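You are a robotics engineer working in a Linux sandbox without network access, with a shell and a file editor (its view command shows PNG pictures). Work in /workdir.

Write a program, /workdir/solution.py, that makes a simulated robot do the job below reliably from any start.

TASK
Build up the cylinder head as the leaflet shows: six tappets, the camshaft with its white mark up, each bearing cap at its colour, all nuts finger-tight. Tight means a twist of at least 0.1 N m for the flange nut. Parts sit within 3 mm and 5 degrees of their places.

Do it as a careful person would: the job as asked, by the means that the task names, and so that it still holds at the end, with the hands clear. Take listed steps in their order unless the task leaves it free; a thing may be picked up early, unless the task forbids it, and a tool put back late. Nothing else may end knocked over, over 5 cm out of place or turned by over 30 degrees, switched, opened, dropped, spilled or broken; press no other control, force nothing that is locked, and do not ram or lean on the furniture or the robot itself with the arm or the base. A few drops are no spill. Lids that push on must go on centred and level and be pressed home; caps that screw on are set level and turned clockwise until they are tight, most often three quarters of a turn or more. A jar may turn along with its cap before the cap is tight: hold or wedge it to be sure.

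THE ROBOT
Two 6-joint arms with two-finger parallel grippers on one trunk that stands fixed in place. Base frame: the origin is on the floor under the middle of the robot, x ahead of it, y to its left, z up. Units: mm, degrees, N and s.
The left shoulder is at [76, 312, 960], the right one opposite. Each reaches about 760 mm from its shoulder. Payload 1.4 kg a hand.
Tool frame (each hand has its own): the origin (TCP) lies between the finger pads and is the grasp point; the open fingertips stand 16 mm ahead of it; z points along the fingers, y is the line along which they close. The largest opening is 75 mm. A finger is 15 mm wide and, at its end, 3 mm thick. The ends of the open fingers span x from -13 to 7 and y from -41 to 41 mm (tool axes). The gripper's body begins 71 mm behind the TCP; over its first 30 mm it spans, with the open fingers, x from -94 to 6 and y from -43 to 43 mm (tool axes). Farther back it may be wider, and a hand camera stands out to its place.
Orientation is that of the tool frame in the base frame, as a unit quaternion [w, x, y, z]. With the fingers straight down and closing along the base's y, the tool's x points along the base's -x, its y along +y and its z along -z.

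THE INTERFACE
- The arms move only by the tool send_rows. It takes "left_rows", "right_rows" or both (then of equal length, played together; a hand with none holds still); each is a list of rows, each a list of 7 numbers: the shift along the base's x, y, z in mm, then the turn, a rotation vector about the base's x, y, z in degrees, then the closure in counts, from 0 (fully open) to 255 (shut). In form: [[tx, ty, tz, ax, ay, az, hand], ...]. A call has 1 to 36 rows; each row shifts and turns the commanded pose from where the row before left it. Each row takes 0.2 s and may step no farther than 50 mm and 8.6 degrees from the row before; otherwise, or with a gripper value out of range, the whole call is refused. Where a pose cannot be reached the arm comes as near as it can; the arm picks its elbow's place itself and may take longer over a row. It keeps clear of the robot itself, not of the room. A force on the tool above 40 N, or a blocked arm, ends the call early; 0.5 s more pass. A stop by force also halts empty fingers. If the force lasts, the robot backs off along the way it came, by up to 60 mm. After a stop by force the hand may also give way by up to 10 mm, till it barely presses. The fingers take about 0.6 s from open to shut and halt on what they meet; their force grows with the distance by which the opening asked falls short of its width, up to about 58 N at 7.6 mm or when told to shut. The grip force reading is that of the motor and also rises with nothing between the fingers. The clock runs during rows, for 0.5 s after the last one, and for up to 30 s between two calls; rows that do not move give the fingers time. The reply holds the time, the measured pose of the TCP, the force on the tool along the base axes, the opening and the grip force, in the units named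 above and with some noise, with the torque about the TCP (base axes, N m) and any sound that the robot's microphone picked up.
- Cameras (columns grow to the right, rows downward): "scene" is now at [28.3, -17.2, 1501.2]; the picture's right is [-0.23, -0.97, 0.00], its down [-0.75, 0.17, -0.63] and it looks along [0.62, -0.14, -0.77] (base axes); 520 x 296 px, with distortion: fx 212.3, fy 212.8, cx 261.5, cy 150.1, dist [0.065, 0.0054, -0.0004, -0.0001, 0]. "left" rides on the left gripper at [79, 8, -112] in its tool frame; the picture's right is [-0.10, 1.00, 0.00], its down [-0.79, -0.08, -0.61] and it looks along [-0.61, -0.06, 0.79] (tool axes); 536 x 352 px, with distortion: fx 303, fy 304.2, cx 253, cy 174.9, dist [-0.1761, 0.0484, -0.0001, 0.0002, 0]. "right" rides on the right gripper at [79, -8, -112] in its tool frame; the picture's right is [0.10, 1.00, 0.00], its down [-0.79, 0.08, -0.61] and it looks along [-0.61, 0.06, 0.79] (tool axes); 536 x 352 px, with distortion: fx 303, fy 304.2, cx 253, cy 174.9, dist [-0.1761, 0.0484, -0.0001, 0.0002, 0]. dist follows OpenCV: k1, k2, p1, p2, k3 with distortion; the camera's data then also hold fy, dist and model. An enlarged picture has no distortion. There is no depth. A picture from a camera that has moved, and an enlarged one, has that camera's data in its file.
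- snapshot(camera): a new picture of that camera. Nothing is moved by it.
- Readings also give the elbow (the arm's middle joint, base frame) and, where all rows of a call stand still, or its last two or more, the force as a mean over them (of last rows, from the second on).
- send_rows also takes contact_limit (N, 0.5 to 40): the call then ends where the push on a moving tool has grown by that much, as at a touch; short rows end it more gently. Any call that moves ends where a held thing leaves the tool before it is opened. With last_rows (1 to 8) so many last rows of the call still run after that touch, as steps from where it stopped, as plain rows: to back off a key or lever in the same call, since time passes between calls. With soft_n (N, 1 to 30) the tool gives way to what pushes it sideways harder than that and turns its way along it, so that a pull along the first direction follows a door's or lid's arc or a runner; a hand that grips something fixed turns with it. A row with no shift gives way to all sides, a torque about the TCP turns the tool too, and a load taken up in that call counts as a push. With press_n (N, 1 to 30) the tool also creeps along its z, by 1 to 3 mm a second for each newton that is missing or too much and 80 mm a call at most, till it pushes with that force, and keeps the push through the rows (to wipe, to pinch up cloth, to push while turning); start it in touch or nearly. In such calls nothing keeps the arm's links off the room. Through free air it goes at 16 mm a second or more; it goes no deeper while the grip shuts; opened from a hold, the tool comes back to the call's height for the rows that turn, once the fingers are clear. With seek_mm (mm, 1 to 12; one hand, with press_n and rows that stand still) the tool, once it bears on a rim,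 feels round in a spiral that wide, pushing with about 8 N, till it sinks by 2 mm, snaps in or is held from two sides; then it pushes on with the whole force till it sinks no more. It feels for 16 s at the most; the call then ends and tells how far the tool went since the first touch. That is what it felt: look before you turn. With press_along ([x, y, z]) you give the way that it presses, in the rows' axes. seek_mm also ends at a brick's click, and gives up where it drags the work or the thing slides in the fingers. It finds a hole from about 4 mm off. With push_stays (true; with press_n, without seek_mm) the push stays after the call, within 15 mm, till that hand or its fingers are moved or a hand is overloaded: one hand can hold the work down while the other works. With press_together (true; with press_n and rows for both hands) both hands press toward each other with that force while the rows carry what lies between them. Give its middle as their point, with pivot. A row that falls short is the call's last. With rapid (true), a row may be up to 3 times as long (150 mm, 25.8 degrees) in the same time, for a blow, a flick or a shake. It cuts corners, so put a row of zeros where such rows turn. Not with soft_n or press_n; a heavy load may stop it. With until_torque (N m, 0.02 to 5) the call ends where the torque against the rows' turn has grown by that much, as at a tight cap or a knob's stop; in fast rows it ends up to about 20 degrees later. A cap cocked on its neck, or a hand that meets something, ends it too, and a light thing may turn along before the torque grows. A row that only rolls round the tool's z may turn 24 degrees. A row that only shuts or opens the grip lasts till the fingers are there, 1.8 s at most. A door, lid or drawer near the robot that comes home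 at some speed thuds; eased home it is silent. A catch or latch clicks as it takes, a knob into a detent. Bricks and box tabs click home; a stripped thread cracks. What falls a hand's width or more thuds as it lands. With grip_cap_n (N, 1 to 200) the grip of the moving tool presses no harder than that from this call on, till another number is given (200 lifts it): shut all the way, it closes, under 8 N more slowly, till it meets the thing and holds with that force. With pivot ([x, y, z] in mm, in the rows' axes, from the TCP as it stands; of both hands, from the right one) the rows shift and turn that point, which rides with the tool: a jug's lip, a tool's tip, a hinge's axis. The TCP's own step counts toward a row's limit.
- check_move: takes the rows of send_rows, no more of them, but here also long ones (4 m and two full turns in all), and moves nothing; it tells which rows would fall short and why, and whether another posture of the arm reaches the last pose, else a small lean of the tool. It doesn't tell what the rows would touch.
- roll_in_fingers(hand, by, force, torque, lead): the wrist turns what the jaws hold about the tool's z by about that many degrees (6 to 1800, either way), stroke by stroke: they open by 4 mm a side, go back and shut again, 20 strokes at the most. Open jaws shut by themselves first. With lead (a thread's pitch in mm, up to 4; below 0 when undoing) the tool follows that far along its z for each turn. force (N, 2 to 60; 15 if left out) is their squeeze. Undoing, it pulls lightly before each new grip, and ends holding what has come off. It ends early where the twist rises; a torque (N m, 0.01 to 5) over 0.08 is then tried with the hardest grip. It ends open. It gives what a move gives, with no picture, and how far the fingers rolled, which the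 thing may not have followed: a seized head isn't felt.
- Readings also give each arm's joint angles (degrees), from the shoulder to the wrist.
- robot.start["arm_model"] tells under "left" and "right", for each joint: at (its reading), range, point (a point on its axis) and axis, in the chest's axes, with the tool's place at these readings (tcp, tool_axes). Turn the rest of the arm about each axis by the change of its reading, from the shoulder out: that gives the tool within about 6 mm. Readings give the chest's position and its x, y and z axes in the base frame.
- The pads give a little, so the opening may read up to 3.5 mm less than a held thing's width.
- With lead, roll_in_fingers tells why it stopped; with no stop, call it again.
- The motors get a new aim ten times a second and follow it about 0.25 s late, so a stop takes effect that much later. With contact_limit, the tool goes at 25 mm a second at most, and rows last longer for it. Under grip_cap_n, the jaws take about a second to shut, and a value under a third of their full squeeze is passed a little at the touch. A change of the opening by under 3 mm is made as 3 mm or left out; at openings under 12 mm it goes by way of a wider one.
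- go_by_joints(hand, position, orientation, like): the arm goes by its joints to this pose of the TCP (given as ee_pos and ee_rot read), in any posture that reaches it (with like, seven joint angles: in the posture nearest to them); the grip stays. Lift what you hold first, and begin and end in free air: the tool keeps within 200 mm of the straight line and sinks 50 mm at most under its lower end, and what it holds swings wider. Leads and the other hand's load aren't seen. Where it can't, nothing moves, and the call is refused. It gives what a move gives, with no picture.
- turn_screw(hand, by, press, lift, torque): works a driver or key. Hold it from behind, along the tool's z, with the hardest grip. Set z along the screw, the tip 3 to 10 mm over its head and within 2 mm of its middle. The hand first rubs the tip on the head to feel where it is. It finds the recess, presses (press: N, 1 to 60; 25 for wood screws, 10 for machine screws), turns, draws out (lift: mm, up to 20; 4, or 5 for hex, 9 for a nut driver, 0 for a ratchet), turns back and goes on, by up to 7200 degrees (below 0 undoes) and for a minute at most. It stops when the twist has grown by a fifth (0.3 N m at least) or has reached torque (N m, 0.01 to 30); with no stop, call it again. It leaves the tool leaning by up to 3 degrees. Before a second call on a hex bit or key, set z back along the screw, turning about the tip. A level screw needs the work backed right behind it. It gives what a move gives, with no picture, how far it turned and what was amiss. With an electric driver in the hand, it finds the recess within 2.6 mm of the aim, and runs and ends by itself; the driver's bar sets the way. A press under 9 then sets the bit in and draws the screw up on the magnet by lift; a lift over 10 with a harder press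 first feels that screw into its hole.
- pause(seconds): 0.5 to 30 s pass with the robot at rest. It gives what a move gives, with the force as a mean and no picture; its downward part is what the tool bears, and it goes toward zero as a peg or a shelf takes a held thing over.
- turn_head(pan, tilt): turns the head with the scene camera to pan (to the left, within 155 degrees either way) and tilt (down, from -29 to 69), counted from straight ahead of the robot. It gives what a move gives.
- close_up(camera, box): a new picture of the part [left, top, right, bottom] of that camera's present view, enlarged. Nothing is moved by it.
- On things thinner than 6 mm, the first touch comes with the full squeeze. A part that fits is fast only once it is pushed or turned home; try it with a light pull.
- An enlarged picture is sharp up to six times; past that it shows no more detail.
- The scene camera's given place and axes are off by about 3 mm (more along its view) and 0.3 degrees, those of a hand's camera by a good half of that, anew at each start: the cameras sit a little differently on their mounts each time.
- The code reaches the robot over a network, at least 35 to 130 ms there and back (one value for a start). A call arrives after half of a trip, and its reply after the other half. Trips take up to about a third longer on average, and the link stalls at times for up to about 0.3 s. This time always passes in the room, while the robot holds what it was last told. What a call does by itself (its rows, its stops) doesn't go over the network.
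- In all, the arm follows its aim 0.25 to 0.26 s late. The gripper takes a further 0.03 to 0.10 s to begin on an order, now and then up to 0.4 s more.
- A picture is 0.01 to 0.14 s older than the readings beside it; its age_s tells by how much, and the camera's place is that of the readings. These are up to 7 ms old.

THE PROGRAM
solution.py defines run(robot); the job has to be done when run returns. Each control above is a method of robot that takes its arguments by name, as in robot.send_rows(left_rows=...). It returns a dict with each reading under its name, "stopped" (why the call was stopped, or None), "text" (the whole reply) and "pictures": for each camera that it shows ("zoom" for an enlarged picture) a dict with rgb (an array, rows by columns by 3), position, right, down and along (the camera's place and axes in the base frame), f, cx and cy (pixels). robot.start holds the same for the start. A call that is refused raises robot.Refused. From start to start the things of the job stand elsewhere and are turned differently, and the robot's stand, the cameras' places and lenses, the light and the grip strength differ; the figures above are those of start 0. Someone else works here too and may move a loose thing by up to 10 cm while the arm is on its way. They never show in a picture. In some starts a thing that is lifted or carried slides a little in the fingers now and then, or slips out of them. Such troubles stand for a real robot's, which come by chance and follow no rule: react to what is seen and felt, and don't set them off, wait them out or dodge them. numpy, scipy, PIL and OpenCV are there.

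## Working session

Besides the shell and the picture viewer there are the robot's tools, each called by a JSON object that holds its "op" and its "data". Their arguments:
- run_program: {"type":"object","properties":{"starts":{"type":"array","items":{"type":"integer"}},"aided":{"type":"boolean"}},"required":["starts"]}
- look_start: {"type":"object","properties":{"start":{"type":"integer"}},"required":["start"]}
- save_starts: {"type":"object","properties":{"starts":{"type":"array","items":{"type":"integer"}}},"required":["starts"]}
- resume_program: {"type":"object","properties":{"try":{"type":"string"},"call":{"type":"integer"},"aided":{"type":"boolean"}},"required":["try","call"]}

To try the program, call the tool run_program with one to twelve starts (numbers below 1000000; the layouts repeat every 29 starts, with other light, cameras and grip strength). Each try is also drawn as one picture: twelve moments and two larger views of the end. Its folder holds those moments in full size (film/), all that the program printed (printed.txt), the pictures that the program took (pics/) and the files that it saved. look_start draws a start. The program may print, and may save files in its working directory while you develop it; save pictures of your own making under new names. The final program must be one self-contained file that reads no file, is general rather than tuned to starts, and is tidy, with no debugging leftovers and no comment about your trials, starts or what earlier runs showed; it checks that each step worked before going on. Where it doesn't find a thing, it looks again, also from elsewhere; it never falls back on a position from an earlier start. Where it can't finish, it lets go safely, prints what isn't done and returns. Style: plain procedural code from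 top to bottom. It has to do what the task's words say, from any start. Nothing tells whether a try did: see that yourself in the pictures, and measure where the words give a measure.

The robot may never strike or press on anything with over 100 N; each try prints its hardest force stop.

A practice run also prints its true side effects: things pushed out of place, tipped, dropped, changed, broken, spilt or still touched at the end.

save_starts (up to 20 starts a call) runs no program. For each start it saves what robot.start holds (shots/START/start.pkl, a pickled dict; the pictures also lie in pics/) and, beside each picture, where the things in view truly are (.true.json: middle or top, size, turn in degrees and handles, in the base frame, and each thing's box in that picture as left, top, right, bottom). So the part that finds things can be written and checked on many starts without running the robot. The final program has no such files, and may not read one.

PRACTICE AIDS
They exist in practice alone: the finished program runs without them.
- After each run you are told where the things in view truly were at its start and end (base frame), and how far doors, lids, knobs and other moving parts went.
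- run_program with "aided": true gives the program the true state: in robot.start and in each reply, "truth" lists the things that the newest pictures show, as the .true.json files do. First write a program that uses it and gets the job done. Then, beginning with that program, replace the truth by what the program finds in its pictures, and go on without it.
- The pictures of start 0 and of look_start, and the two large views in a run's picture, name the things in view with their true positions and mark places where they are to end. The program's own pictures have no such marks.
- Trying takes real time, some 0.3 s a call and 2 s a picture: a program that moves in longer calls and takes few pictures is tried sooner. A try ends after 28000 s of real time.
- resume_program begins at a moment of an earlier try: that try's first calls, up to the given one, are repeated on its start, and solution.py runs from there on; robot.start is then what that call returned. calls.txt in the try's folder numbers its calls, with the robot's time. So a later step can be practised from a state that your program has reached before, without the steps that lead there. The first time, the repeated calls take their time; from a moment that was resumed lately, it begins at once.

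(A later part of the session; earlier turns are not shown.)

View /workdir/tmp/a.png

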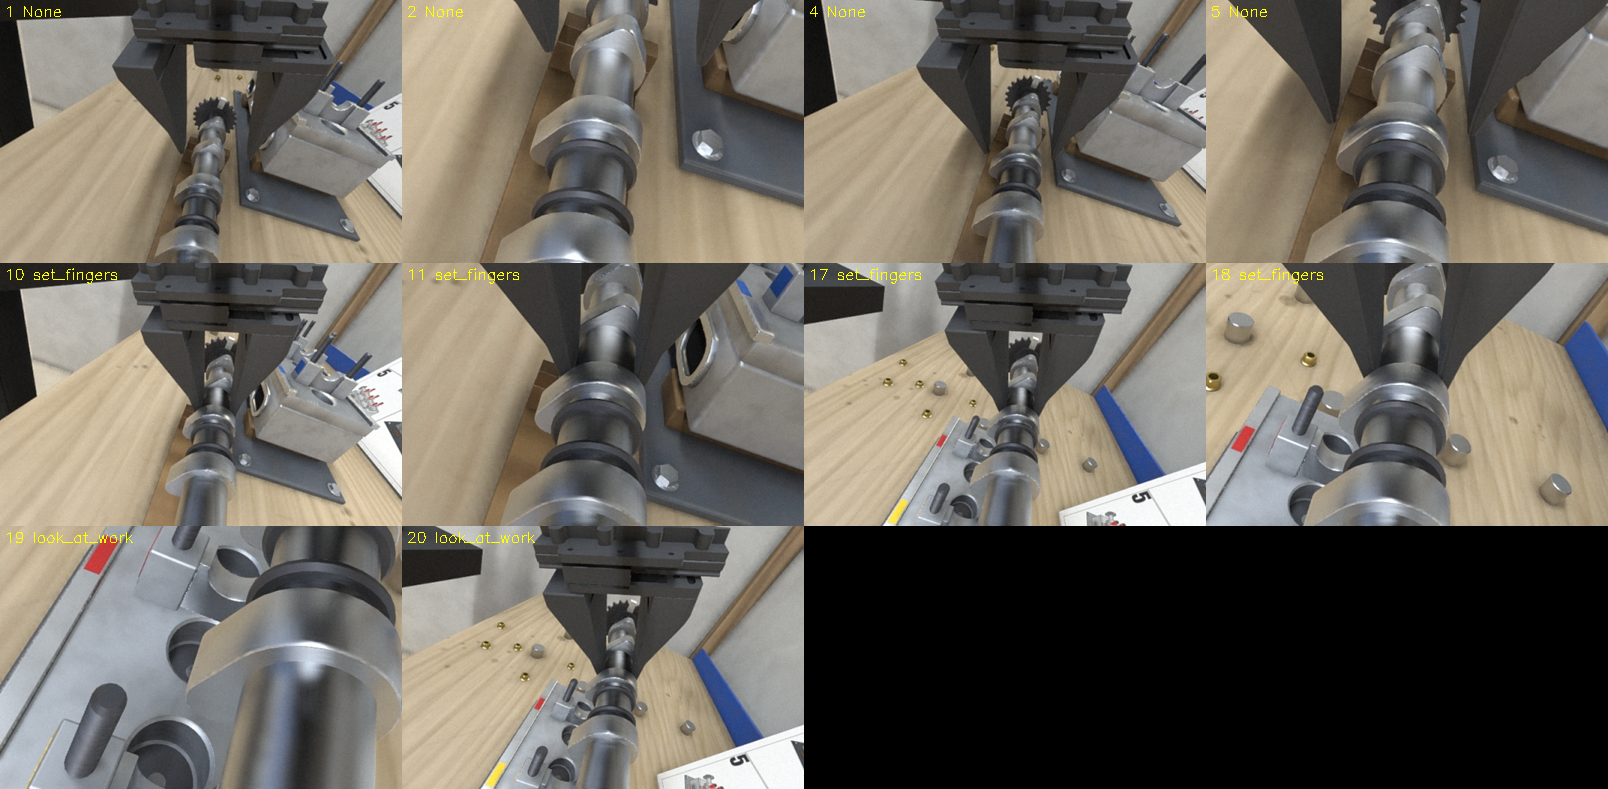

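```bash
cd /workdir; wc -l src/*.py hooks.py; cat src/1_kin.py src/2_move.py
```

```text
  187 src/1_kin.py
  165 src/2_move.py
  201 src/3_see.py
  137 src/4_models.py
   81 src/5_survey.py
  146 src/6_plan.py
  107 src/7_handle.py
   92 hooks.py
 1116 total
"""Builds up the cylinder head: six tappets, the camshaft, three bearing caps, six nuts.

Places are given in the head's frame: origin in the middle of its deck, z up, y toward
the red bearing. A pose is a 4x4 matrix. Units are mm and degrees.
"""
import itertools

import cv2
import numpy as np
from scipy.spatial.transform import Rotation

HANDS = {'left': 1, 'right': -1}
TABLE = -88.0
LOW = np.array([-148, -88, 22, -88, 2, -118.0])
HIGH = np.array([173, 118, 175, 88, 178, 118.0])
OPEN = 75.0

world = {}
arms = {hand: {} for hand in HANDS}


class Trouble(Exception):
    """A step did not work out."""


# ---------------------------------------------------------------- poses

def shift(x, y=None, z=None):
    T = np.eye(4)
    T[:3, 3] = x if y is None else (x, y, z)
    return T


def spin(axis, degrees):
    """Turn about a coordinate axis; an array of angles gives an array of poses."""
    a = np.radians(degrees)
    i, j = (axis + 1) % 3, (axis + 2) % 3
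    T = np.zeros(np.shape(a) + (4, 4))
    T[..., axis, axis] = T[..., 3, 3] = 1
    T[..., i, i] = T[..., j, j] = np.cos(a)
    T[..., j, i] = np.sin(a)
    T[..., i, j] = -np.sin(a)
    return T


def pose(six):
    """Pose from a shift and a rotation vector."""
    T = shift(six[:3])
    T[:3, :3] = cv2.Rodrigues(np.radians(np.array(six[3:], float)))[0]
    return T


def six(T):
    """Shift and rotation vector of a pose."""
    return np.r_[T[:3, 3], Rotation.from_matrix(T[:3, :3]).as_rotvec(degrees=True)]


def step_between(A, B):
    """Shift and turn from pose A to pose B, along the outer frame's axes."""
    return np.r_[B[:3, 3] - A[:3, 3], six(B @ inv(A))[3:]]


def inv(T):
    return np.linalg.inv(T)


def apply(T, points):
    return np.asarray(points, float) @ np.swapaxes(T[..., :3, :3], -1, -2) + (
        T[..., None, :3, 3] if np.ndim(points) > 1 else T[..., :3, 3])


def heading(T):
    return np.degrees(np.arctan2(T[1, 0], T[0, 0]))


def wrap(degrees, period=360):
    return (degrees + period / 2) % period - period / 2


def reach(azimuth, tilt):
    """Tool orientation: fingers down, then tilted toward the azimuth; they close level."""
    return spin(2, azimuth) @ spin(1, 180 - np.asarray(tilt, float))


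# ---------------------------------------------------------------- kinematics

def frames(hand, q):
    """Poses of the six joints and the tool in the base frame."""
    s, q = HANDS[hand], np.asarray(q, float)
    chain = (((60, 300 * s, 960), 2, -s * q[..., 0]), ((20, 0, 0), 1, q[..., 1]),
             ((0, 0, 264), 1, q[..., 2]), ((-60, 0, 245), 1, q[..., 3]),
             ((0, 0, 74), 0, s * (90 - q[..., 4])), ((0, 0, 35.3), 2, -s * q[..., 5]))
    T, out = np.eye(4), []
    for offset, axis, angle in chain:
        T = T @ shift(offset) @ spin(axis, angle)
        out.append(T)
    return np.stack(out + [T @ shift(44, 0, 131)], -3)


def forward(hand, q):
    return frames(hand, q)[..., 6, :, :]


def inverse(hand, T):
    """Joint angles for tool poses in the base frame; NaN where the arm is too short."""
    s = HANDS[hand]
    wrist = apply(T, (-44, 0, -166.3)) - (60, 300 * s, 960)
    yaw = np.degrees(np.arctan2(wrist[..., 1], wrist[..., 0]))
    M = spin(2, -yaw) @ T
    pitch = np.arctan2(M[..., 0, 2], M[..., 2, 2]) % (2 * np.pi)
    r = np.hypot(wrist[..., 0], wrist[..., 1]) - 20 - 74 * np.sin(pitch)
    z = wrist[..., 2] - 74 * np.cos(pitch)
    upper, fore, crank = 264, np.hypot(60, 245), np.arctan2(60, 245)
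    with np.errstate(invalid='ignore'):
        bend = np.arccos((r * r + z * z - upper ** 2 - fore ** 2) / (2 * upper * fore))
    shoulder = np.arctan2(r, z) - np.arctan2(fore * np.sin(bend), upper + fore * np.cos(bend))
    return np.degrees(np.stack([
        -s * np.radians(yaw), shoulder, bend + crank, pitch - shoulder - bend - crank,
        np.pi / 2 + s * np.arcsin(np.clip(M[..., 1, 2], -1, 1)),
        -s * np.arctan2(M[..., 1, 0], M[..., 1, 1])], -1))


def joint_axes(hand, F):
    s = HANDS[hand]
    return np.stack([sign * F[..., j, :3, axis] for j, (axis, sign) in
                     enumerate(((2, -s), (1, 1), (1, 1), (1, 1), (0, -s), (2, -s)))], -2)


def jacobian(hand, q, point=(0, 0, 0)):
    """Shift of a point of the tool, and the tool's turn, per degree of each joint."""
    F = frames(hand, q)
    axes = joint_axes(hand, F)
    return np.vstack([np.radians(np.cross(axes, apply(F[6], point) - F[:6, :3, 3]).T), axes.T])


def gravity_torques(hand, q, load):
    """Rough torque (N m) of the arm's weight and a load (kg) on each joint."""
    F = frames(hand, q)
    at = F[..., :3, 3]
    masses = (((at[..., 1, :] + at[..., 2, :]) / 2, 1.2, 1), ((at[..., 2, :] + at[..., 3, :]) / 2, 1.0, 2),
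              (at[..., 4, :], 0.5, 3), (apply(F[..., 6, :, :], (-40, 0, -110)), 1.0, 5), (at[..., 6, :], load, 5))
    moment = sum(np.cross(centre[..., None, :] - at[..., :6, :], (0, 0, -0.00981 * kg))
                 * (np.arange(6) <= last)[:, None] for centre, kg, last in masses)
    return (moment * joint_axes(hand, F)).sum(-1)


# ---------------------------------------------------------------- where the hand truly is
# The motors' readings are off. Each arm has a vector of errors, which every sight of
# the head refines: joint offsets, joint give per N m, the base's place, the camera's
# mount, and small joint offsets that hold only near the present posture.

ERROR_MEAN = np.r_[np.zeros(6), 0, 0.1, 0.16, 0.5, 0.5, 0.5, np.zeros(18)]
ERROR_SPREAD = np.r_[[2.0] * 6, 0.01, 0.05, 0.08, 0.25, 0.3, 0.3, [4] * 3, [0.4] * 3,
                     [0.4] * 3, [0.25] * 3, 0.06, 0.06, 0.08, 0.1, 0.1, 0.1]
LOCAL = slice(24, 30)


def joint_errors(hand, q, errors):
    return errors[:6] + errors[LOCAL] + errors[6:12] * gravity_torques(hand, q, arms[hand]['load'])


def base_pose(errors):
    return world['base'] @ shift(0, 0, 960) @ pose(errors[12:18]) @ shift(0, 0, -960)


def tool_pose(hand, q=None, errors=None):
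    """True pose of the tool for these motor angles (the present ones if left out)."""
    q = arms[hand]['q'] if q is None else q
    errors = arms[hand]['errors'] if errors is None else errors
    return base_pose(errors) @ forward(hand, q + joint_errors(hand, q, errors))


def camera_pose(hand, errors=None):
    errors = arms[hand]['errors'] if errors is None else errors
    return tool_pose(hand, None, errors) @ pose(errors[18:24]) @ arms[hand]['mount']


def joints_for(hand, T):
    """Motor angles that truly bring the tool to the pose (or poses) T."""
    errors = arms[hand]['errors']
    q = inverse(hand, inv(base_pose(errors)) @ T)
    return q - joint_errors(hand, q - joint_errors(hand, q, errors), errors)


def joint_room(q):
    """Degrees to the nearest joint limit; negative where there is no such posture."""
    return np.nan_to_num(np.minimum(q - LOW, HIGH - q).min(-1), nan=-99)


# ---------------------------------------------------------------- moving
# Each joint is a spring that sticks until its command leads it by a degree or so. All
# moves are therefore made in joint angles, with that lead added, and only then turned
# into rows. The smallest steps are made by short kicks, or by a shaking that dies away.

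STIFFNESS = np.array([1.4, 1.4, 1.4, 0.175, 0.175, 0.175])
LEAD = np.array([0.3, 1.45, 0.6, 0.7, 0.65, 0.5])
KICK = np.array([0.75, 2.2, 1.2, 1.1, 1.2, 0.8])
SHAKEN = np.array([True, False, False, False, True, True])
BACKLASH = np.array([0.15, 0, 0, 0, 0.12, 0.1])


def read_pose(reply, hand):
    T = shift(reply[hand + '_ee_pos'])
    T[:3, :3] = Rotation.from_quat(np.roll(reply[hand + '_ee_rot'], -1)).as_matrix()
    return T


def note(reply):
    """Takes in a reply's readings. The tool's pose refines the coarser joint angles."""
    for hand, arm in arms.items():
        if hand + '_ee_pos' not in reply:
            continue
        q = np.delete(reply[hand + '_joint angles'], 2)
        weight = np.array([1 / 0.08] * 3 + [1 / 0.06] * 3)
        A = np.vstack([jacobian(hand, q) * weight[:, None], np.eye(6) / 0.03])
        miss = step_between(forward(hand, q), read_pose(reply, hand)) * weight
        q = arm['read'] = q + np.linalg.lstsq(A, np.r_[miss, np.zeros(6)], rcond=None)[0]
        q = np.clip(arm.get('q', q), q - BACKLASH, q + BACKLASH)
        keep = np.ones(30)
        keep[LOCAL] = np.exp(-np.abs(q - arm.get('q', q)).sum() / 12)
        arm['errors'] = arm['errors'] * keep
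        arm['doubt'] = arm['doubt'] * np.outer(keep, keep) + np.diag((1 - keep ** 2) * ERROR_SPREAD ** 2)
        arm.update(q=q, gap=reply[hand + '_finger_gap'], force=np.array(reply[hand + '_wrist_force']))
    return reply


def rows_for(hand, start, commands):
    """Rows that take the commanded posture through (joint angles, opening) pairs."""
    rows = []
    for q, gap in commands:
        probe = forward(hand, np.linspace(start, q, 6))
        steps = np.array([step_between(a, b) for a, b in zip(probe, probe[1:])])
        longest = 5 * max(np.linalg.norm(steps[:, :3], axis=1).max() / 45, np.linalg.norm(steps[:, 3:], axis=1).max() / 8)
        poses = forward(hand, np.linspace(start, q, int(longest) + 2))
        closure = int(round(np.clip(255 * (1 - gap / OPEN), 0, 255)))
        rows += [[*map(float, step_between(a, b)), closure] for a, b in zip(poses, poses[1:])]
        start = q
    return rows


def send(hand, commands, **options):
    arm = arms[hand]
    rows = rows_for(hand, arm['aim'], commands)
    arm['aim'], arm['asked'] = commands[-1]
    for first in range(0, len(rows), 36):
        reply = note(world['robot'].send_rows(**{hand + '_rows': rows[first:first + 36]}, **options))
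        if reply['stopped'] or 'out of reach' in reply['text']:
            arm['aim'] = arm['q']
            raise Trouble('the %s arm was stopped: %s' % (hand, reply['stopped'] or 'out of reach'))
    return reply


def lead_for(hand, q, force, point):
    """The lead with which the joints exert a force (N) at a point of the tool."""
    return np.degrees(jacobian(hand, q, point)[:3].T @ force) / 1000 / STIFFNESS


def resting(hand, q):
    """The command that holds a posture with no joint about to slip."""
    arm = arms[hand]
    return q + arm['lead'].mean(0) + lead_for(hand, q, (0, 0, 9.81 * arm['load']), arm['load_at'])


def follow(hand, path, gap=None, free=True, rest=1, push=0):
    """Follows a path of motor angles; in free air it also learns each joint's lead."""
    arm = arms[hand]
    if (joint_room(np.array(path)) < 1).any():
        raise Trouble('the %s arm cannot reach that far' % hand)
    ways = np.diff([arm['q']] + list(path), axis=0)
    commands = [resting(hand, q) + np.clip(way / 0.05, -1, 1) * (arm['lead'][1] - arm['lead'][0]) / 2 + push
                for q, way in zip(path, ways)]
    send(hand, [(q, arm['asked'] if gap is None else gap) for q in commands + commands[-1:] * rest])
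    for j in np.flatnonzero(np.abs(ways[-3:].sum(0)) > 1.5) if free else ():
        arm['lead'][int(ways[-1, j] > 0), j] += np.clip(0.3 * (path[-1][j] - arm['q'][j]), -0.25, 0.25)
    usual = np.array([-LEAD, LEAD])
    arm['lead'] = np.clip(arm['lead'], usual - 0.9 * LEAD, usual + 0.9 * LEAD)


def straight(start, end, stride):
    """Poses along the straight way to `end`, at most `stride` mm apart."""
    step = step_between(start, end)
    n = int(max(np.linalg.norm(step[:3]), 6 * np.linalg.norm(step[3:])) / stride) + 1
    return np.array([shift(start[:3, 3]) @ pose(step * k / n) @ shift(-start[:3, 3]) @ start for k in range(1, n + 1)])


def line(hand, T, stride=20, **options):
    """Moves the tool along a straight line to the pose T."""
    follow(hand, list(joints_for(hand, straight(tool_pose(hand), T, stride))), **options)


def nudge(hand, change):
    """Turns the joints by small angles, and learns from how far they went."""
    arm = arms[hand]
    goal, way, side = arm['q'] + change, np.sign(change), (change > 0).astype(int)
    shaken = (change != 0) & SHAKEN
    kicked = (change != 0) & ~SHAKEN & (np.abs(change) < 0.7)
    commands = np.tile(resting(hand, goal - change * kicked), (17 if shaken.any() else 5, 1))
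    commands[:4] += ~kicked * ~shaken * way * (arm['lead'][1] - arm['lead'][0]) / 2
    commands[0] += kicked * way * (arm['kick'][side, range(6)] + np.abs(change) / 0.42)
    for k, size in enumerate(np.linspace(1.8, 0.8, len(commands) - 1)):
        commands[k] += shaken * KICK * size * np.cos(np.radians(90 * k + np.array((0, 0, 0, 0, 0, 90))))
    send(hand, [(command, arm['asked']) for command in commands])
    arm['q'] = np.where(shaken, arm['read'], arm['q'])
    arm['lead'] += 0.6 * shaken * np.clip(goal - arm['q'], -0.4, 0.4)
    for j in np.flatnonzero(kicked):
        short = way[j] * (goal - arm['q'])[j]
        arm['kick'][side[j], j] = np.clip(arm['kick'][side[j], j] + 0.8 * short, 0.4 * KICK[j], 2 * KICK[j])


def miss_at(hand, T, point, glide):
    """What a point of the tool lacks to its place in pose T, and how the joints mend that.

    With `glide`, the height apart, it is what would be lacking after the shoulder alone
    had brought the point down."""
    miss = step_between(tool_pose(hand) @ shift(point), T @ shift(point))
    J = np.kron(np.eye(2), world['base'][:3, :3]) @ jacobian(hand, arms[hand]['q'], point)
    slide = np.eye(6) - glide * np.outer(J[:, 1] / J[2, 1] * (1, 1, 0, 1, 1, 1), (0, 0, 1, 0, 0, 0))
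    return slide @ miss, slide @ J


def settle(hand, T, slack, point=(0, 0, 0), hover=0, tries=8):
    """Nudges as few joints as will do till the tool is at pose T, or hovers that high over it.

    `slack` is what is allowed along each axis and about each. Returns the miss in slacks."""
    jitter = np.array([0.07, 0.25, 0.5, 0.1, 0.07, 0.12])
    slack = np.array(slack, float)
    for attempt in range(tries + 1):
        miss, J = miss_at(hand, T, point, hover > 0)
        miss, J = (miss + (0, 0, hover, 0, 0, 0)) / slack, J / slack[:, None]
        if np.linalg.norm(miss) < 1 or attempt == tries:
            return np.linalg.norm(miss)
        options = []
        for used in np.array(list(itertools.product((False, True), repeat=6)))[1:]:
            change = np.zeros(6)
            change[used] = np.linalg.lstsq(J[:, used], miss, rcond=None)[0]
            cost = ((J @ change - miss) ** 2).sum() + ((J * used * (jitter + 0.1 * np.abs(change))) ** 2).sum()
            options.append((cost, change))
        nudge(hand, min(options, key=lambda option: option[0])[1])


def go_by_joints(hand, q):
    """A move after which the commanded posture is known exactly."""
    T = forward(hand, q)
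    note(world['robot'].go_by_joints(hand=hand, position=T[:3, 3].tolist(), like=np.insert(q, 2, 0).tolist(),
                                     orientation=np.roll(Rotation.from_matrix(T[:3, :3]).as_quat(), 1).tolist()))
    arms[hand]['aim'] = q


def set_fingers(hand, gap, force=None):
    options = {} if force is None else {'grip_cap_n': force}
    send(hand, [(arms[hand]['aim'], gap)], **options)
    return arms[hand]['gap']
```

```bash
cd /workdir; cat src/3_see.py src/4_models.py
```

```text
# ---------------------------------------------------------------- pictures

def camera_in_base(picture):
    u, _, v = np.linalg.svd(np.stack([picture['right'], picture['down'], picture['along']], 1))
    T = shift(picture['position'])
    T[:3, :3] = u @ v
    return T


def pixels(view, points):
    """Image places of points given in the camera's frame."""
    return points[..., :2] / np.maximum(points[..., 2:], 1) * view['f'] + view['centre']


def project(view, points):
    return pixels(view, apply(inv(view['pose']), points))


def blot(view, points):
    """Bars the part of a view that the hull of these points covers."""
    hull = cv2.convexHull(np.clip(project(view, points), -9000, 9000).astype(np.int32))
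    cv2.fillConvexPoly(view['barred'], hull, 1)


def take(camera, around=None, width=None):
    """An enlarged view, `width` mm wide, round a point; the whole view if none is given."""
    lens = world['lenses'][camera]
    rows, columns = lens['rgb'].shape[:2]
    box = [0, 0, columns, rows]
    if around is not None:
        at = apply(inv(world['scene'] if camera == 'scene' else camera_pose(camera)), around)
        u, v = at[:2] / at[2] * np.polyval([lens['dist'][1], lens['dist'][0], 1], min(1, (at[:2] ** 2).sum() / at[2] ** 2))
        half = np.clip(width / 2 * lens['f'] / at[2], columns / 12, columns / 2) * np.array([1, rows / columns])
        middle = np.clip((lens['cx'] + lens['f'] * u, lens['cy'] + lens['f'] * v), half, (columns, rows) - half)
        box = [int(round(edge)) for edge in (*(middle - half), *(middle + half))]
    picture = note(world['robot'].close_up(camera=camera, box=box))['pictures']['zoom']
    rgb = np.asarray(picture['rgb'], np.float32) / 255
    view = dict(camera=camera, f=picture['f'], centre=np.array([picture['cx'], picture['cy']]),
                rgb=rgb, smooth=cv2.GaussianBlur(np.sqrt(rgb), (0, 0), 0.7), barred=np.zeros(rgb.shape[:2], np.uint8))
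    if camera == 'scene':
        view['pose'] = world['scene'] = world['base'] @ camera_in_base(picture)
        return view
    view.update(pose=camera_pose(camera), tool=tool_pose(camera), gap=arms[camera]['gap'])
    for side, (a, b) in itertools.product((-1, 1), zip(FINGER, FINGER[1:])):
        blot(view, apply(view['tool'], [(x, side * (view['gap'] / 2 + y), z) for z, back, front, thick in (a, b)
                                        for x in (back - 1, front + 1) for y in (-0.7, thick + 1)]))
    blot(view, apply(view['tool'], list(itertools.product((-80, 10), (-65, 65), (-54, -100)))))
    return view


# ---------------------------------------------------------------- fitting outlines
# A model is a function that gives, for an eye at some place in the thing's own frame,
# the points of the edges in sight and the direction of the edge at each.

def segment(a, b, n):
    a, b = np.array(a, float), np.array(b, float)
    return np.c_[a + (np.arange(n)[:, None] + 0.7) / (n + 0.4) * (b - a), np.tile((b - a) / np.linalg.norm(b - a), (n, 1))]


def polyline(corners, spacing):
    return np.vstack([segment(a, b, max(1, round(np.linalg.norm(np.subtract(a, b)) / spacing)))
                      for a, b in zip(corners, corners[1:])])


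def rectangle(a, b, spacing):
    """The rectangle with these opposite corners, square to an axis."""
    axis = np.flatnonzero(np.not_equal(a, b))[0]
    c, d = list(a), list(b)
    c[axis], d[axis] = b[axis], a[axis]
    return polyline([a, c, b, d, a], spacing)


def arc(centre, radius, n, middle=0, span=360):
    a = np.radians(middle + span * ((np.arange(n) + 0.5) / n - 0.5))
    return np.c_[centre + radius * np.c_[np.cos(a), np.sin(a), 0 * a], -np.sin(a), np.cos(a), 0 * a]


def bearing(eye, centre=(0, 0)):
    return np.degrees(np.arctan2(eye[1] - centre[1], eye[0] - centre[0]))


def flanks(centre, radius, low, high, eye, n):
    """The two outlines of an upright cylinder."""
    off = np.degrees(np.arccos(min(1, radius / np.hypot(*(eye[:2] - centre)))))
    feet = arc((*centre, 0), radius, 2, bearing(eye, centre), 4 * off)[:, :3]
    return np.vstack([segment(foot + (0, 0, low), foot + (0, 0, high), n) for foot in feet])


def moved(T, edges):
    return np.c_[apply(T, edges[:, :3]), edges[:, 3:] @ T[:3, :3].T]


def in_sight(edges, eye, boxes):
    """Leaves out the points that lie behind boxes, each given by two opposite corners."""
    boxes, points = np.array(boxes, float), edges[:, None, :3]
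    ray = eye - points
    ray = np.where(np.abs(ray) < 1e-6, 1e-6, ray) / np.linalg.norm(ray, axis=2, keepdims=True)
    a = (np.minimum(boxes[:, :3], boxes[:, 3:]) + 0.3 - points) / ray
    b = (np.maximum(boxes[:, :3], boxes[:, 3:]) - 0.3 - points) / ray
    enter, leave = np.minimum(a, b).max(2), np.maximum(a, b).min(2)
    return edges[~((leave > np.maximum(enter, 0) + 0.5) & (leave > 2.5)).any(1)]


def outline_in(view, model, T):
    """A model's points that a view shows, with their image places and edge normals."""
    to_camera = inv(view['pose']) @ T
    edges = model(inv(to_camera)[:3, 3])
    seen = moved(to_camera, edges)
    uv = pixels(view, seen[:, :3])
    along = pixels(view, seen[:, :3] + 0.1 * seen[:, 3:]) - uv
    length = np.linalg.norm(along, axis=1)
    size = np.array(view['barred'].shape[::-1])
    ok = (seen[:, 2] > 20) & (uv > 4).all(1) & (uv < size - 5).all(1) & (length * seen[:, 2] > 0.012 * view['f'])
    ok[ok] = view['barred'][uv[ok, 1].astype(int), uv[ok, 0].astype(int)] == 0
    return edges[ok, :3], uv[ok], along[ok, ::-1] * (-1, 1) / length[ok, None]


def sample(image, uv):
    uv = uv.astype(np.float32)
    return cv2.remap(image, uv[..., 0], uv[..., 1], cv2.INTER_LINEAR, borderMode=cv2.BORDER_REPLICATE)


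def edges_near(view, uv, normal, reach_px):
    """The four strongest edges across each point: their offsets and how much each counts."""
    offsets = np.arange(-reach_px - 1, reach_px + 1.01, 0.5)
    across = uv[:, None] + offsets[:, None] * normal[:, None]
    profile = sum(sample(view['smooth'], across + k * normal[:, None, ::-1] * (1, -1)) for k in (-1.5, 0, 1.5)) / 3
    slope = np.linalg.norm(profile[:, 2:] - profile[:, :-2], axis=2)
    a, b, c = slope[:, :-2], slope[:, 1:-1], slope[:, 2:]
    strength = np.where((b >= c) & (b > a) & (b > 0.01), b, 0)
    offsets = offsets[2:-2] + 0.25 * (a - c) / np.minimum(a - 2 * b + c, -1e-9)
    best = np.argsort(-strength, 1)[:, :4]
    strength = np.take_along_axis(strength, best, 1)
    return (np.where(strength > 0, np.take_along_axis(offsets, best, 1), 0),
            strength / (strength + 0.03) * np.sqrt(strength / (strength[:, :1] + 1e-9)))


def fit(views, model, start, doubt, T=None, blurs=(3, 1.7, 1), edge_error=0.0):
    """Draws a model onto the edges in the views, from pose T, held to `start` by `doubt`.

    Returns the pose, its covariance and the share of the outline that lies on edges."""
    T = start if T is None else T
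    prior, information, support = inv(doubt), inv(doubt), 0.0
    for blur in blurs:
        found = []
        for view in views:
            points, uv, normal = outline_in(view, model, T)
            if len(points) > 3:
                offsets, worth = edges_near(view, uv, normal, int(2 * blur + 1.5))
                found.append((view, points, normal, (uv * normal).sum(1)[:, None] + offsets, worth))
        if not found:
            return T, doubt, 0.0
        for _ in range(4):
            information, pull, weights = prior, -prior @ six(inv(start) @ T), []
            for view, points, normal, targets, worth in found:
                to_camera = inv(view['pose']) @ T
                seen = apply(to_camera, points)
                misses = targets - (pixels(view, seen) * normal).sum(1)[:, None]
                votes = worth * np.exp(-0.5 * (misses / blur) ** 2)
                miss, weight = misses[np.arange(len(votes)), votes.argmax(1)], votes.max(1)
                slope = np.c_[normal, -(normal * seen[:, :2]).sum(1) / seen[:, 2]] * view['f'] / seen[:, 2:] @ to_camera[:3, :3]
                J = np.c_[slope, np.radians(np.cross(points, slope))]
                sure = weight / (blur ** 2 + (edge_error * view['f'] / seen[:, 2]) ** 2)
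                information = information + J.T * sure @ J
                pull = pull + J.T @ (sure * miss)
                weights.append(weight)
            T = T @ pose(np.linalg.solve(information, pull))
        support = np.concatenate(weights).mean()
    return T, inv(information), support


def likely_places(view, model, T, within, count):
    """Slides a model's outline over a view by up to `within` mm; the best poses."""
    points, uv, normal = outline_in(view, model, T)
    if len(points) < 8:
        return []
    scale = view['f'] / np.median(apply(inv(view['pose']) @ T, points)[:, 2])
    stride = max(1.5, within * scale / 22)
    soft = cv2.GaussianBlur(view['smooth'], (0, 0), 0.7 * stride)
    grid = np.arange(-within * scale, within * scale + stride, stride)
    slides = np.stack(np.meshgrid(grid, grid), -1).reshape(-1, 2)
    thin = slice(None, None, len(points) // 200 + 1)
    at, across = uv[thin, None] + slides, stride * normal[thin, None]
    slope = np.linalg.norm(sample(soft, at + across) - sample(soft, at - across), axis=2)
    score = (slope / (slope + 0.05)).mean(0).reshape(len(grid), -1)
    peaks = np.flatnonzero(score == cv2.dilate(score, np.ones((3, 3))))
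    peaks = peaks[np.argsort(-score.flat[peaks])[:count]]
    return [shift(view['pose'][:3, :2] @ slides[k] / scale) @ T for k in peaks]


def find(views, model, start, doubt, within, variants=(np.eye(4),), count=3, blurs=(4, 2.5, 1.5, 1)):
    """Like fit, but searches first; `variants` are other attitudes to try."""
    tries = [T for variant in variants for T in likely_places(views[0], model, start @ variant, within, count)]
    fits = [fit(views, model, start, doubt, T, blurs) for T in tries]
    return max(fits, key=lambda result: result[2], default=(start, doubt, 0.0))


def spread(*deviations):
    return np.diag(np.array(deviations, float) ** 2)


# ---------------------------------------------------------------- the things' shapes

BEARINGS = {'red': 80, 'yellow': 0, 'blue': -80}
BORES = (100, 60, 20, -20, -60, -100)
STUD_X, STUD_TOP, POST_TOP = 24, 57.25, 25.9
# Sections of a finger: z, back x, front x, thickness.
FINGER = ((15, -5.4, 6, 3), (4, -15.2, 6, 4.1), (-6, -24.1, 6, 5.9), (-14, -31.3, 6, 8.2), (-28, -43.7, 6.5, 13.9),
          (-50, -62, 8, 22), (-70, -80, 8, 26))


def head_model(eye):
    edges, boxes = [], [(-50, -127, -62, 50, 127, -1.5)]
    for y in BEARINGS.values():
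        edges += [rectangle((-52.64, y - 9.05, 4.87), (-46, y + 9.05, 4.87), 3),
                  rectangle((-33.33, y - 6.92, 9.27), (-33.33, y + 6.92, 23.43), 2.5)]
        boxes.append((-15, y - 6, 0, 15, y + 6, 16))
        for s in (-1, 1):
            stud = (s * STUD_X, y)
            edges += [flanks(stud, 3.89, 28, 55, eye, 8),
                      arc((*stud, STUD_TOP), 2.85, 6, bearing(eye, stud) + 180, 160),
                      rectangle((s * 15.2, y - 8.93, POST_TOP), (s * 33, y + 8.93, POST_TOP), 4.3)]
            edges += [segment((s * x, y + side, 2), (s * x, y + side, 25), 4) for x in (15.2, 32.9) for side in (-8.55, 8.55)]
            boxes += [(s * 15, y - 8.8, 0, s * 33, y + 8.8, POST_TOP), (s * STUD_X - 3, y - 3, 0, s * STUD_X + 3, y + 3, 56)]
        port = [arc((0, 9.22 * s, 0), 13, 6, 90 * s, 175) for s in (-1, 1)]
        port += [segment((13 * s, -9.22 * s, 0), (13 * s, 9.22 * s, 0), 5) for s in (-1, 1)]
        port = moved(shift(-55.74, y, -40.1) @ spin(1, 90), np.vstack(port))
        port[:, 0] += 3.45 * ((np.cross(port[:, 3:], (1, 0, 0)) * (eye - port[:, :3])).sum(1) < 0)
        edges.append(port)
    for y in BORES:
        near, steep = bearing(eye, (0, y)), eye[2] > np.hypot(eye[0], eye[1] - y)
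        edges += [arc((0, y, 0), 13.18, 16, near + 180, 180),
                  arc((0, y, 0), 13.18, 12, near, 160) if steep else arc((0, y, 1), 14.2, 10, near, 90)]
    plate = rectangle((-69.74, -159.56, -82.3), (69.74, 159.56, -82.3), 13)
    plate[:, 2] -= 5.7 * ((np.cross(plate[:, 3:], (0, 0, 1)) * (eye - plate[:, :3])).sum(1) > 0)
    for s in (-1, 1):
        edges += [arc((57.9 * s, y, -81.3), 7.81, 10) for y in (-147.8, 147.8)]
        edges += [segment((50.64 * s, y, -60), (50.64 * s, y, -12), 6) for y in (-127.74, 127.74)]
        edges += [segment((-44, 127.9 * s, z), (44, 127.9 * s, z), 10) for z in (0, -62.7)]
        edges.append(rectangle((45.34 * s, -127.9, 4.53), (53.83 * s, 127.9, 4.53), 11))
        boxes.append((45.4 * s, -127.9, -4, 53.7 * s, 127.9, 4.3))
    return in_sight(np.vstack(edges + [plate]), eye, boxes + fitted_boxes())


def fingers_model(eye):
    """The outline of the wide open fingers, in the tool's frame."""
    lines = (((6.37, 2.83, 14), (7, 8.26, -18), 14), ((7, 11.42, -23), (7, 20.64, -45), 8), ((6.37, 2.83, 14.93), (6.37, 0, 14.93), 3),
             ((6.37, 0, 14.93), (-5, 0, 14.93), 6), ((-7.5, 0.1, 12), (-16.5, -0.05, 1), 8))
    return np.vstack([segment(*((x, s * (OPEN / 2 + y), z) for x, y, z in (a, b)), n) for a, b, n in lines for s in (-1, 1)])


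def tappet_model(eye):
    near = bearing(eye)
    return np.vstack([arc((0, 0, 24), 12.2, 48, near), arc((0, 0, 23.3), 12.95, 12, near, 140),
                      arc((0, 0, 0.8), 12.95, 14, near, 150), flanks((0, 0), 12.95, 2, 12, eye, 6)])


def nut_model(eye):
    """A flange nut, its flats square to x."""
    near = bearing(eye)
    edges = [arc((0, 0, 11), 6.22, 24, near), arc((0, 0, 11), 4.34, 24, near),
             arc((0, 0, 0.28), 8.5, 20, near, 190), arc((0, 0, 1.4), 8.5, 10, near, 120)]
    for turn in range(0, 360, 60):
        if abs(wrap(turn + 30 - near)) < 115:
            edges.append(moved(spin(2, turn + 30), segment((7.55, 0, 3), (7.55, 0, 9.5), 4)))
        if abs(wrap(turn - near)) < 75:
            edges.append(moved(spin(2, turn), segment((6.5, -3.75, 2.6), (6.5, 3.75, 2.6), 4)))
    return np.vstack(edges)


def cap_model(eye):
    """A bearing cap, its length along x."""
    edges = [rectangle((-14.65, -5.26, 18.2), (14.65, 5.26, 18.2), 1.5)]
    for s in (-1, 1):
        edges += [arc((STUD_X * s, 0, 18), 4.31, 16), moved(shift(0, 6 * s, 0) @ spin(0, 90), arc((0, 0, 0), 11.6, 10, 90, 170))]
        edges += [segment((x * s, -7, z), (x * s, 7, z), 6) for x, z in ((14.9, 18), (32.8, 18), (33.1, 0.2))]
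        edges += [segment((17 * s, y, z), (31 * s, y, z), 6) for y in (-9.1, 9.1) for z in (0.2, 18)]
        for x, y in itertools.product((-7, 7), repeat=2):
            sides = flanks((STUD_X * s + x, y), 2.1, 2, 16, eye, 4)
            edges.append(sides[((sides[:, :2] - (STUD_X * s + x, y)) * (x, y) > -1).all(1)])
    return in_sight(np.vstack(edges), eye, [(-33, -8.5, 0, -15, 8.5, 17.8), (15, -8.5, 0, 33, 8.5, 17.8), (-15, -6, 0, 15, 6, 17.8)])


def camshaft_model(eye):
    """The camshaft along y, white mark up. It is drawn standing on end and then laid down."""
    lying = spin(0, -90)
    eye = apply(inv(lying), eye)
    lobe = np.vstack([arc((0, 0, 0), 14.75, 14, 180, 253), arc((14.6, 0, 0), 6.04, 4, 0, 107),
                      segment((8.8, -11.85, 0), (18.2, -4.85, 0), 4), segment((18.2, 4.85, 0), (8.8, 11.85, 0), 4)])
    tooth = polyline([(23.9, -3.07, 0), (27.4, 0, 0), (23.9, 3.07, 0)], 9)
    teeth = np.vstack([moved(spin(2, 360 / 22 * k - 90), tooth) for k in range(1, 22)])
    discs = [(moved(spin(2, nose), lobe), 14.75, y - 5.55, y + 5.55) for y, nose in zip(BORES, np.repeat((-90, 150, 30), 2))]
    discs += [(arc((0, 0, 0), r, 20), r, a, b) for r, a, b in ((13, 6.6, 9.4), (13, -9.4, -6.6), (16, 133, 149), (11, -122, 140))]
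    discs.append((teeth, 24, 136.2, 142))
    edges = [flanks((0, 0), 11, -122, 133, eye, 60), rectangle((-3.55, -28.3, 135.6), (3.55, -28.3, 142.5), 1.7)]
    edges += [segment((x, -28.3, z), (x, -17, z), 5) for x in (-3.55, 3.55) for z in (135.6, 142.5)]
    for rim, _, low, high in discs:
        front = (np.cross(rim[:, 3:], (0, 0, 1)) * (eye - rim[:, :3])).sum(1) > 0
        edges += [moved(shift(0, 0, z), rim[front | (s * (eye[2] - z) > 0)]) for z, s in ((low, -1), (high, 1))]
    edges = in_sight(np.vstack(edges), eye, [(-3.55, -28.3, 135.6, 3.55, -14, 142.5)])
    for _, radius, low, high in discs:
        at, ray = edges[:, :3], eye - edges[:, :3] + 1e-6
        enter, leave = np.sort(((low + 0.3, high - 0.3) - at[:, 2:]) / ray[:, 2:], 1).clip(0).T
        nearest = np.clip(-(at * ray)[:, :2].sum(1) / (ray[:, :2] ** 2).sum(1), enter, leave)
        edges = edges[(leave == 0) | (np.linalg.norm((at + nearest[:, None] * ray)[:, :2], axis=1) > radius - 0.3)]
    return moved(lying, edges)


# A solid is an upright block with rounded corners: x, y, half length, half width, radius, bottom, top.
HEAD_SOLIDS = [(0, 0, 54, 128, 0, TABLE, 1), (0, 0, 70, 160, 0, TABLE, -76)] + [
    (49.6 * s, 0, 4.3, 128, 0, 0, 4.6) for s in (-1, 1)] + [
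    (x * s, y, *shape) for y in BEARINGS.values() for s in (-1, 1) for x, *shape in (
        (STUD_X, 0, 0, 3.9, 0, STUD_TOP), (STUD_X, 8.9, 8.9, 0, 0, POST_TOP), (12, 3, 6, 0, 0, POST_TOP), (4.5, 4.5, 6, 0, 0, 18))]
KINDS = {
    'tappet': dict(model=tappet_model, askew=0, width=26, opening=48, kg=0.05, solids=[(0, 0, 0, 0, 13, 0, 24)]),
    'nut': dict(model=nut_model, askew=20, width=13, opening=34, kg=0.01, solids=[(0, 0, 0, 0, 8.5, 0, 3), (0, 0, 0, 0, 7, 0, 11)]),
    'cap': dict(model=cap_model, askew=6, width=12, opening=40, kg=0.04,
                solids=[(0, 0, 15, 6, 0, 0, 18), (24, 0, 9, 9, 0, 0, 18), (-24, 0, 9, 9, 0, 0, 18)]),
    'camshaft': dict(model=camshaft_model, askew=2, width=22, opening=56, kg=0.8,
                     solids=[(0, 6, 9, 128, 0, -11, 11), (0, 139, 27.5, 3.5, 0, -27.5, 28.5), (0, 141, 16, 8, 0, -16, 16)]
                     + [(0, y, 12, 1.5, 0, -13, 13) for y in (-8, 8)]
                     + [(x, y, 15, 5.6, 0, -16, top) for y, x, top in zip(BORES, (0, 0, -2, -2, 2, 2), (21, 21, 15, 15, 15, 15))]),
}


def fitted_boxes():
    """Boxes round the parts that already sit on the head."""
    return [(*(part['pose'][:3, 3] + (x - a - r, y - b - r, bottom)), *(part['pose'][:3, 3] + (x + a + r, y + b + r, top)))
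            for part in world['parts'] if part['state'] == 'fitted' for x, y, a, b, r, bottom, top in KINDS[part['kind']]['solids']]


def hulls(kind, margin=0.0):
    """For each solid of a part, points on its outline."""
    return [np.vstack([arc((x + i * a, y + j * b, z), r + margin, 12 if r else 4)[:, :3]
                       for i in (-1, 1) for j in (-1, 1) for z in (bottom - margin, top + margin)])
            for x, y, a, b, r, bottom, top in KINDS[kind]['solids']]
```

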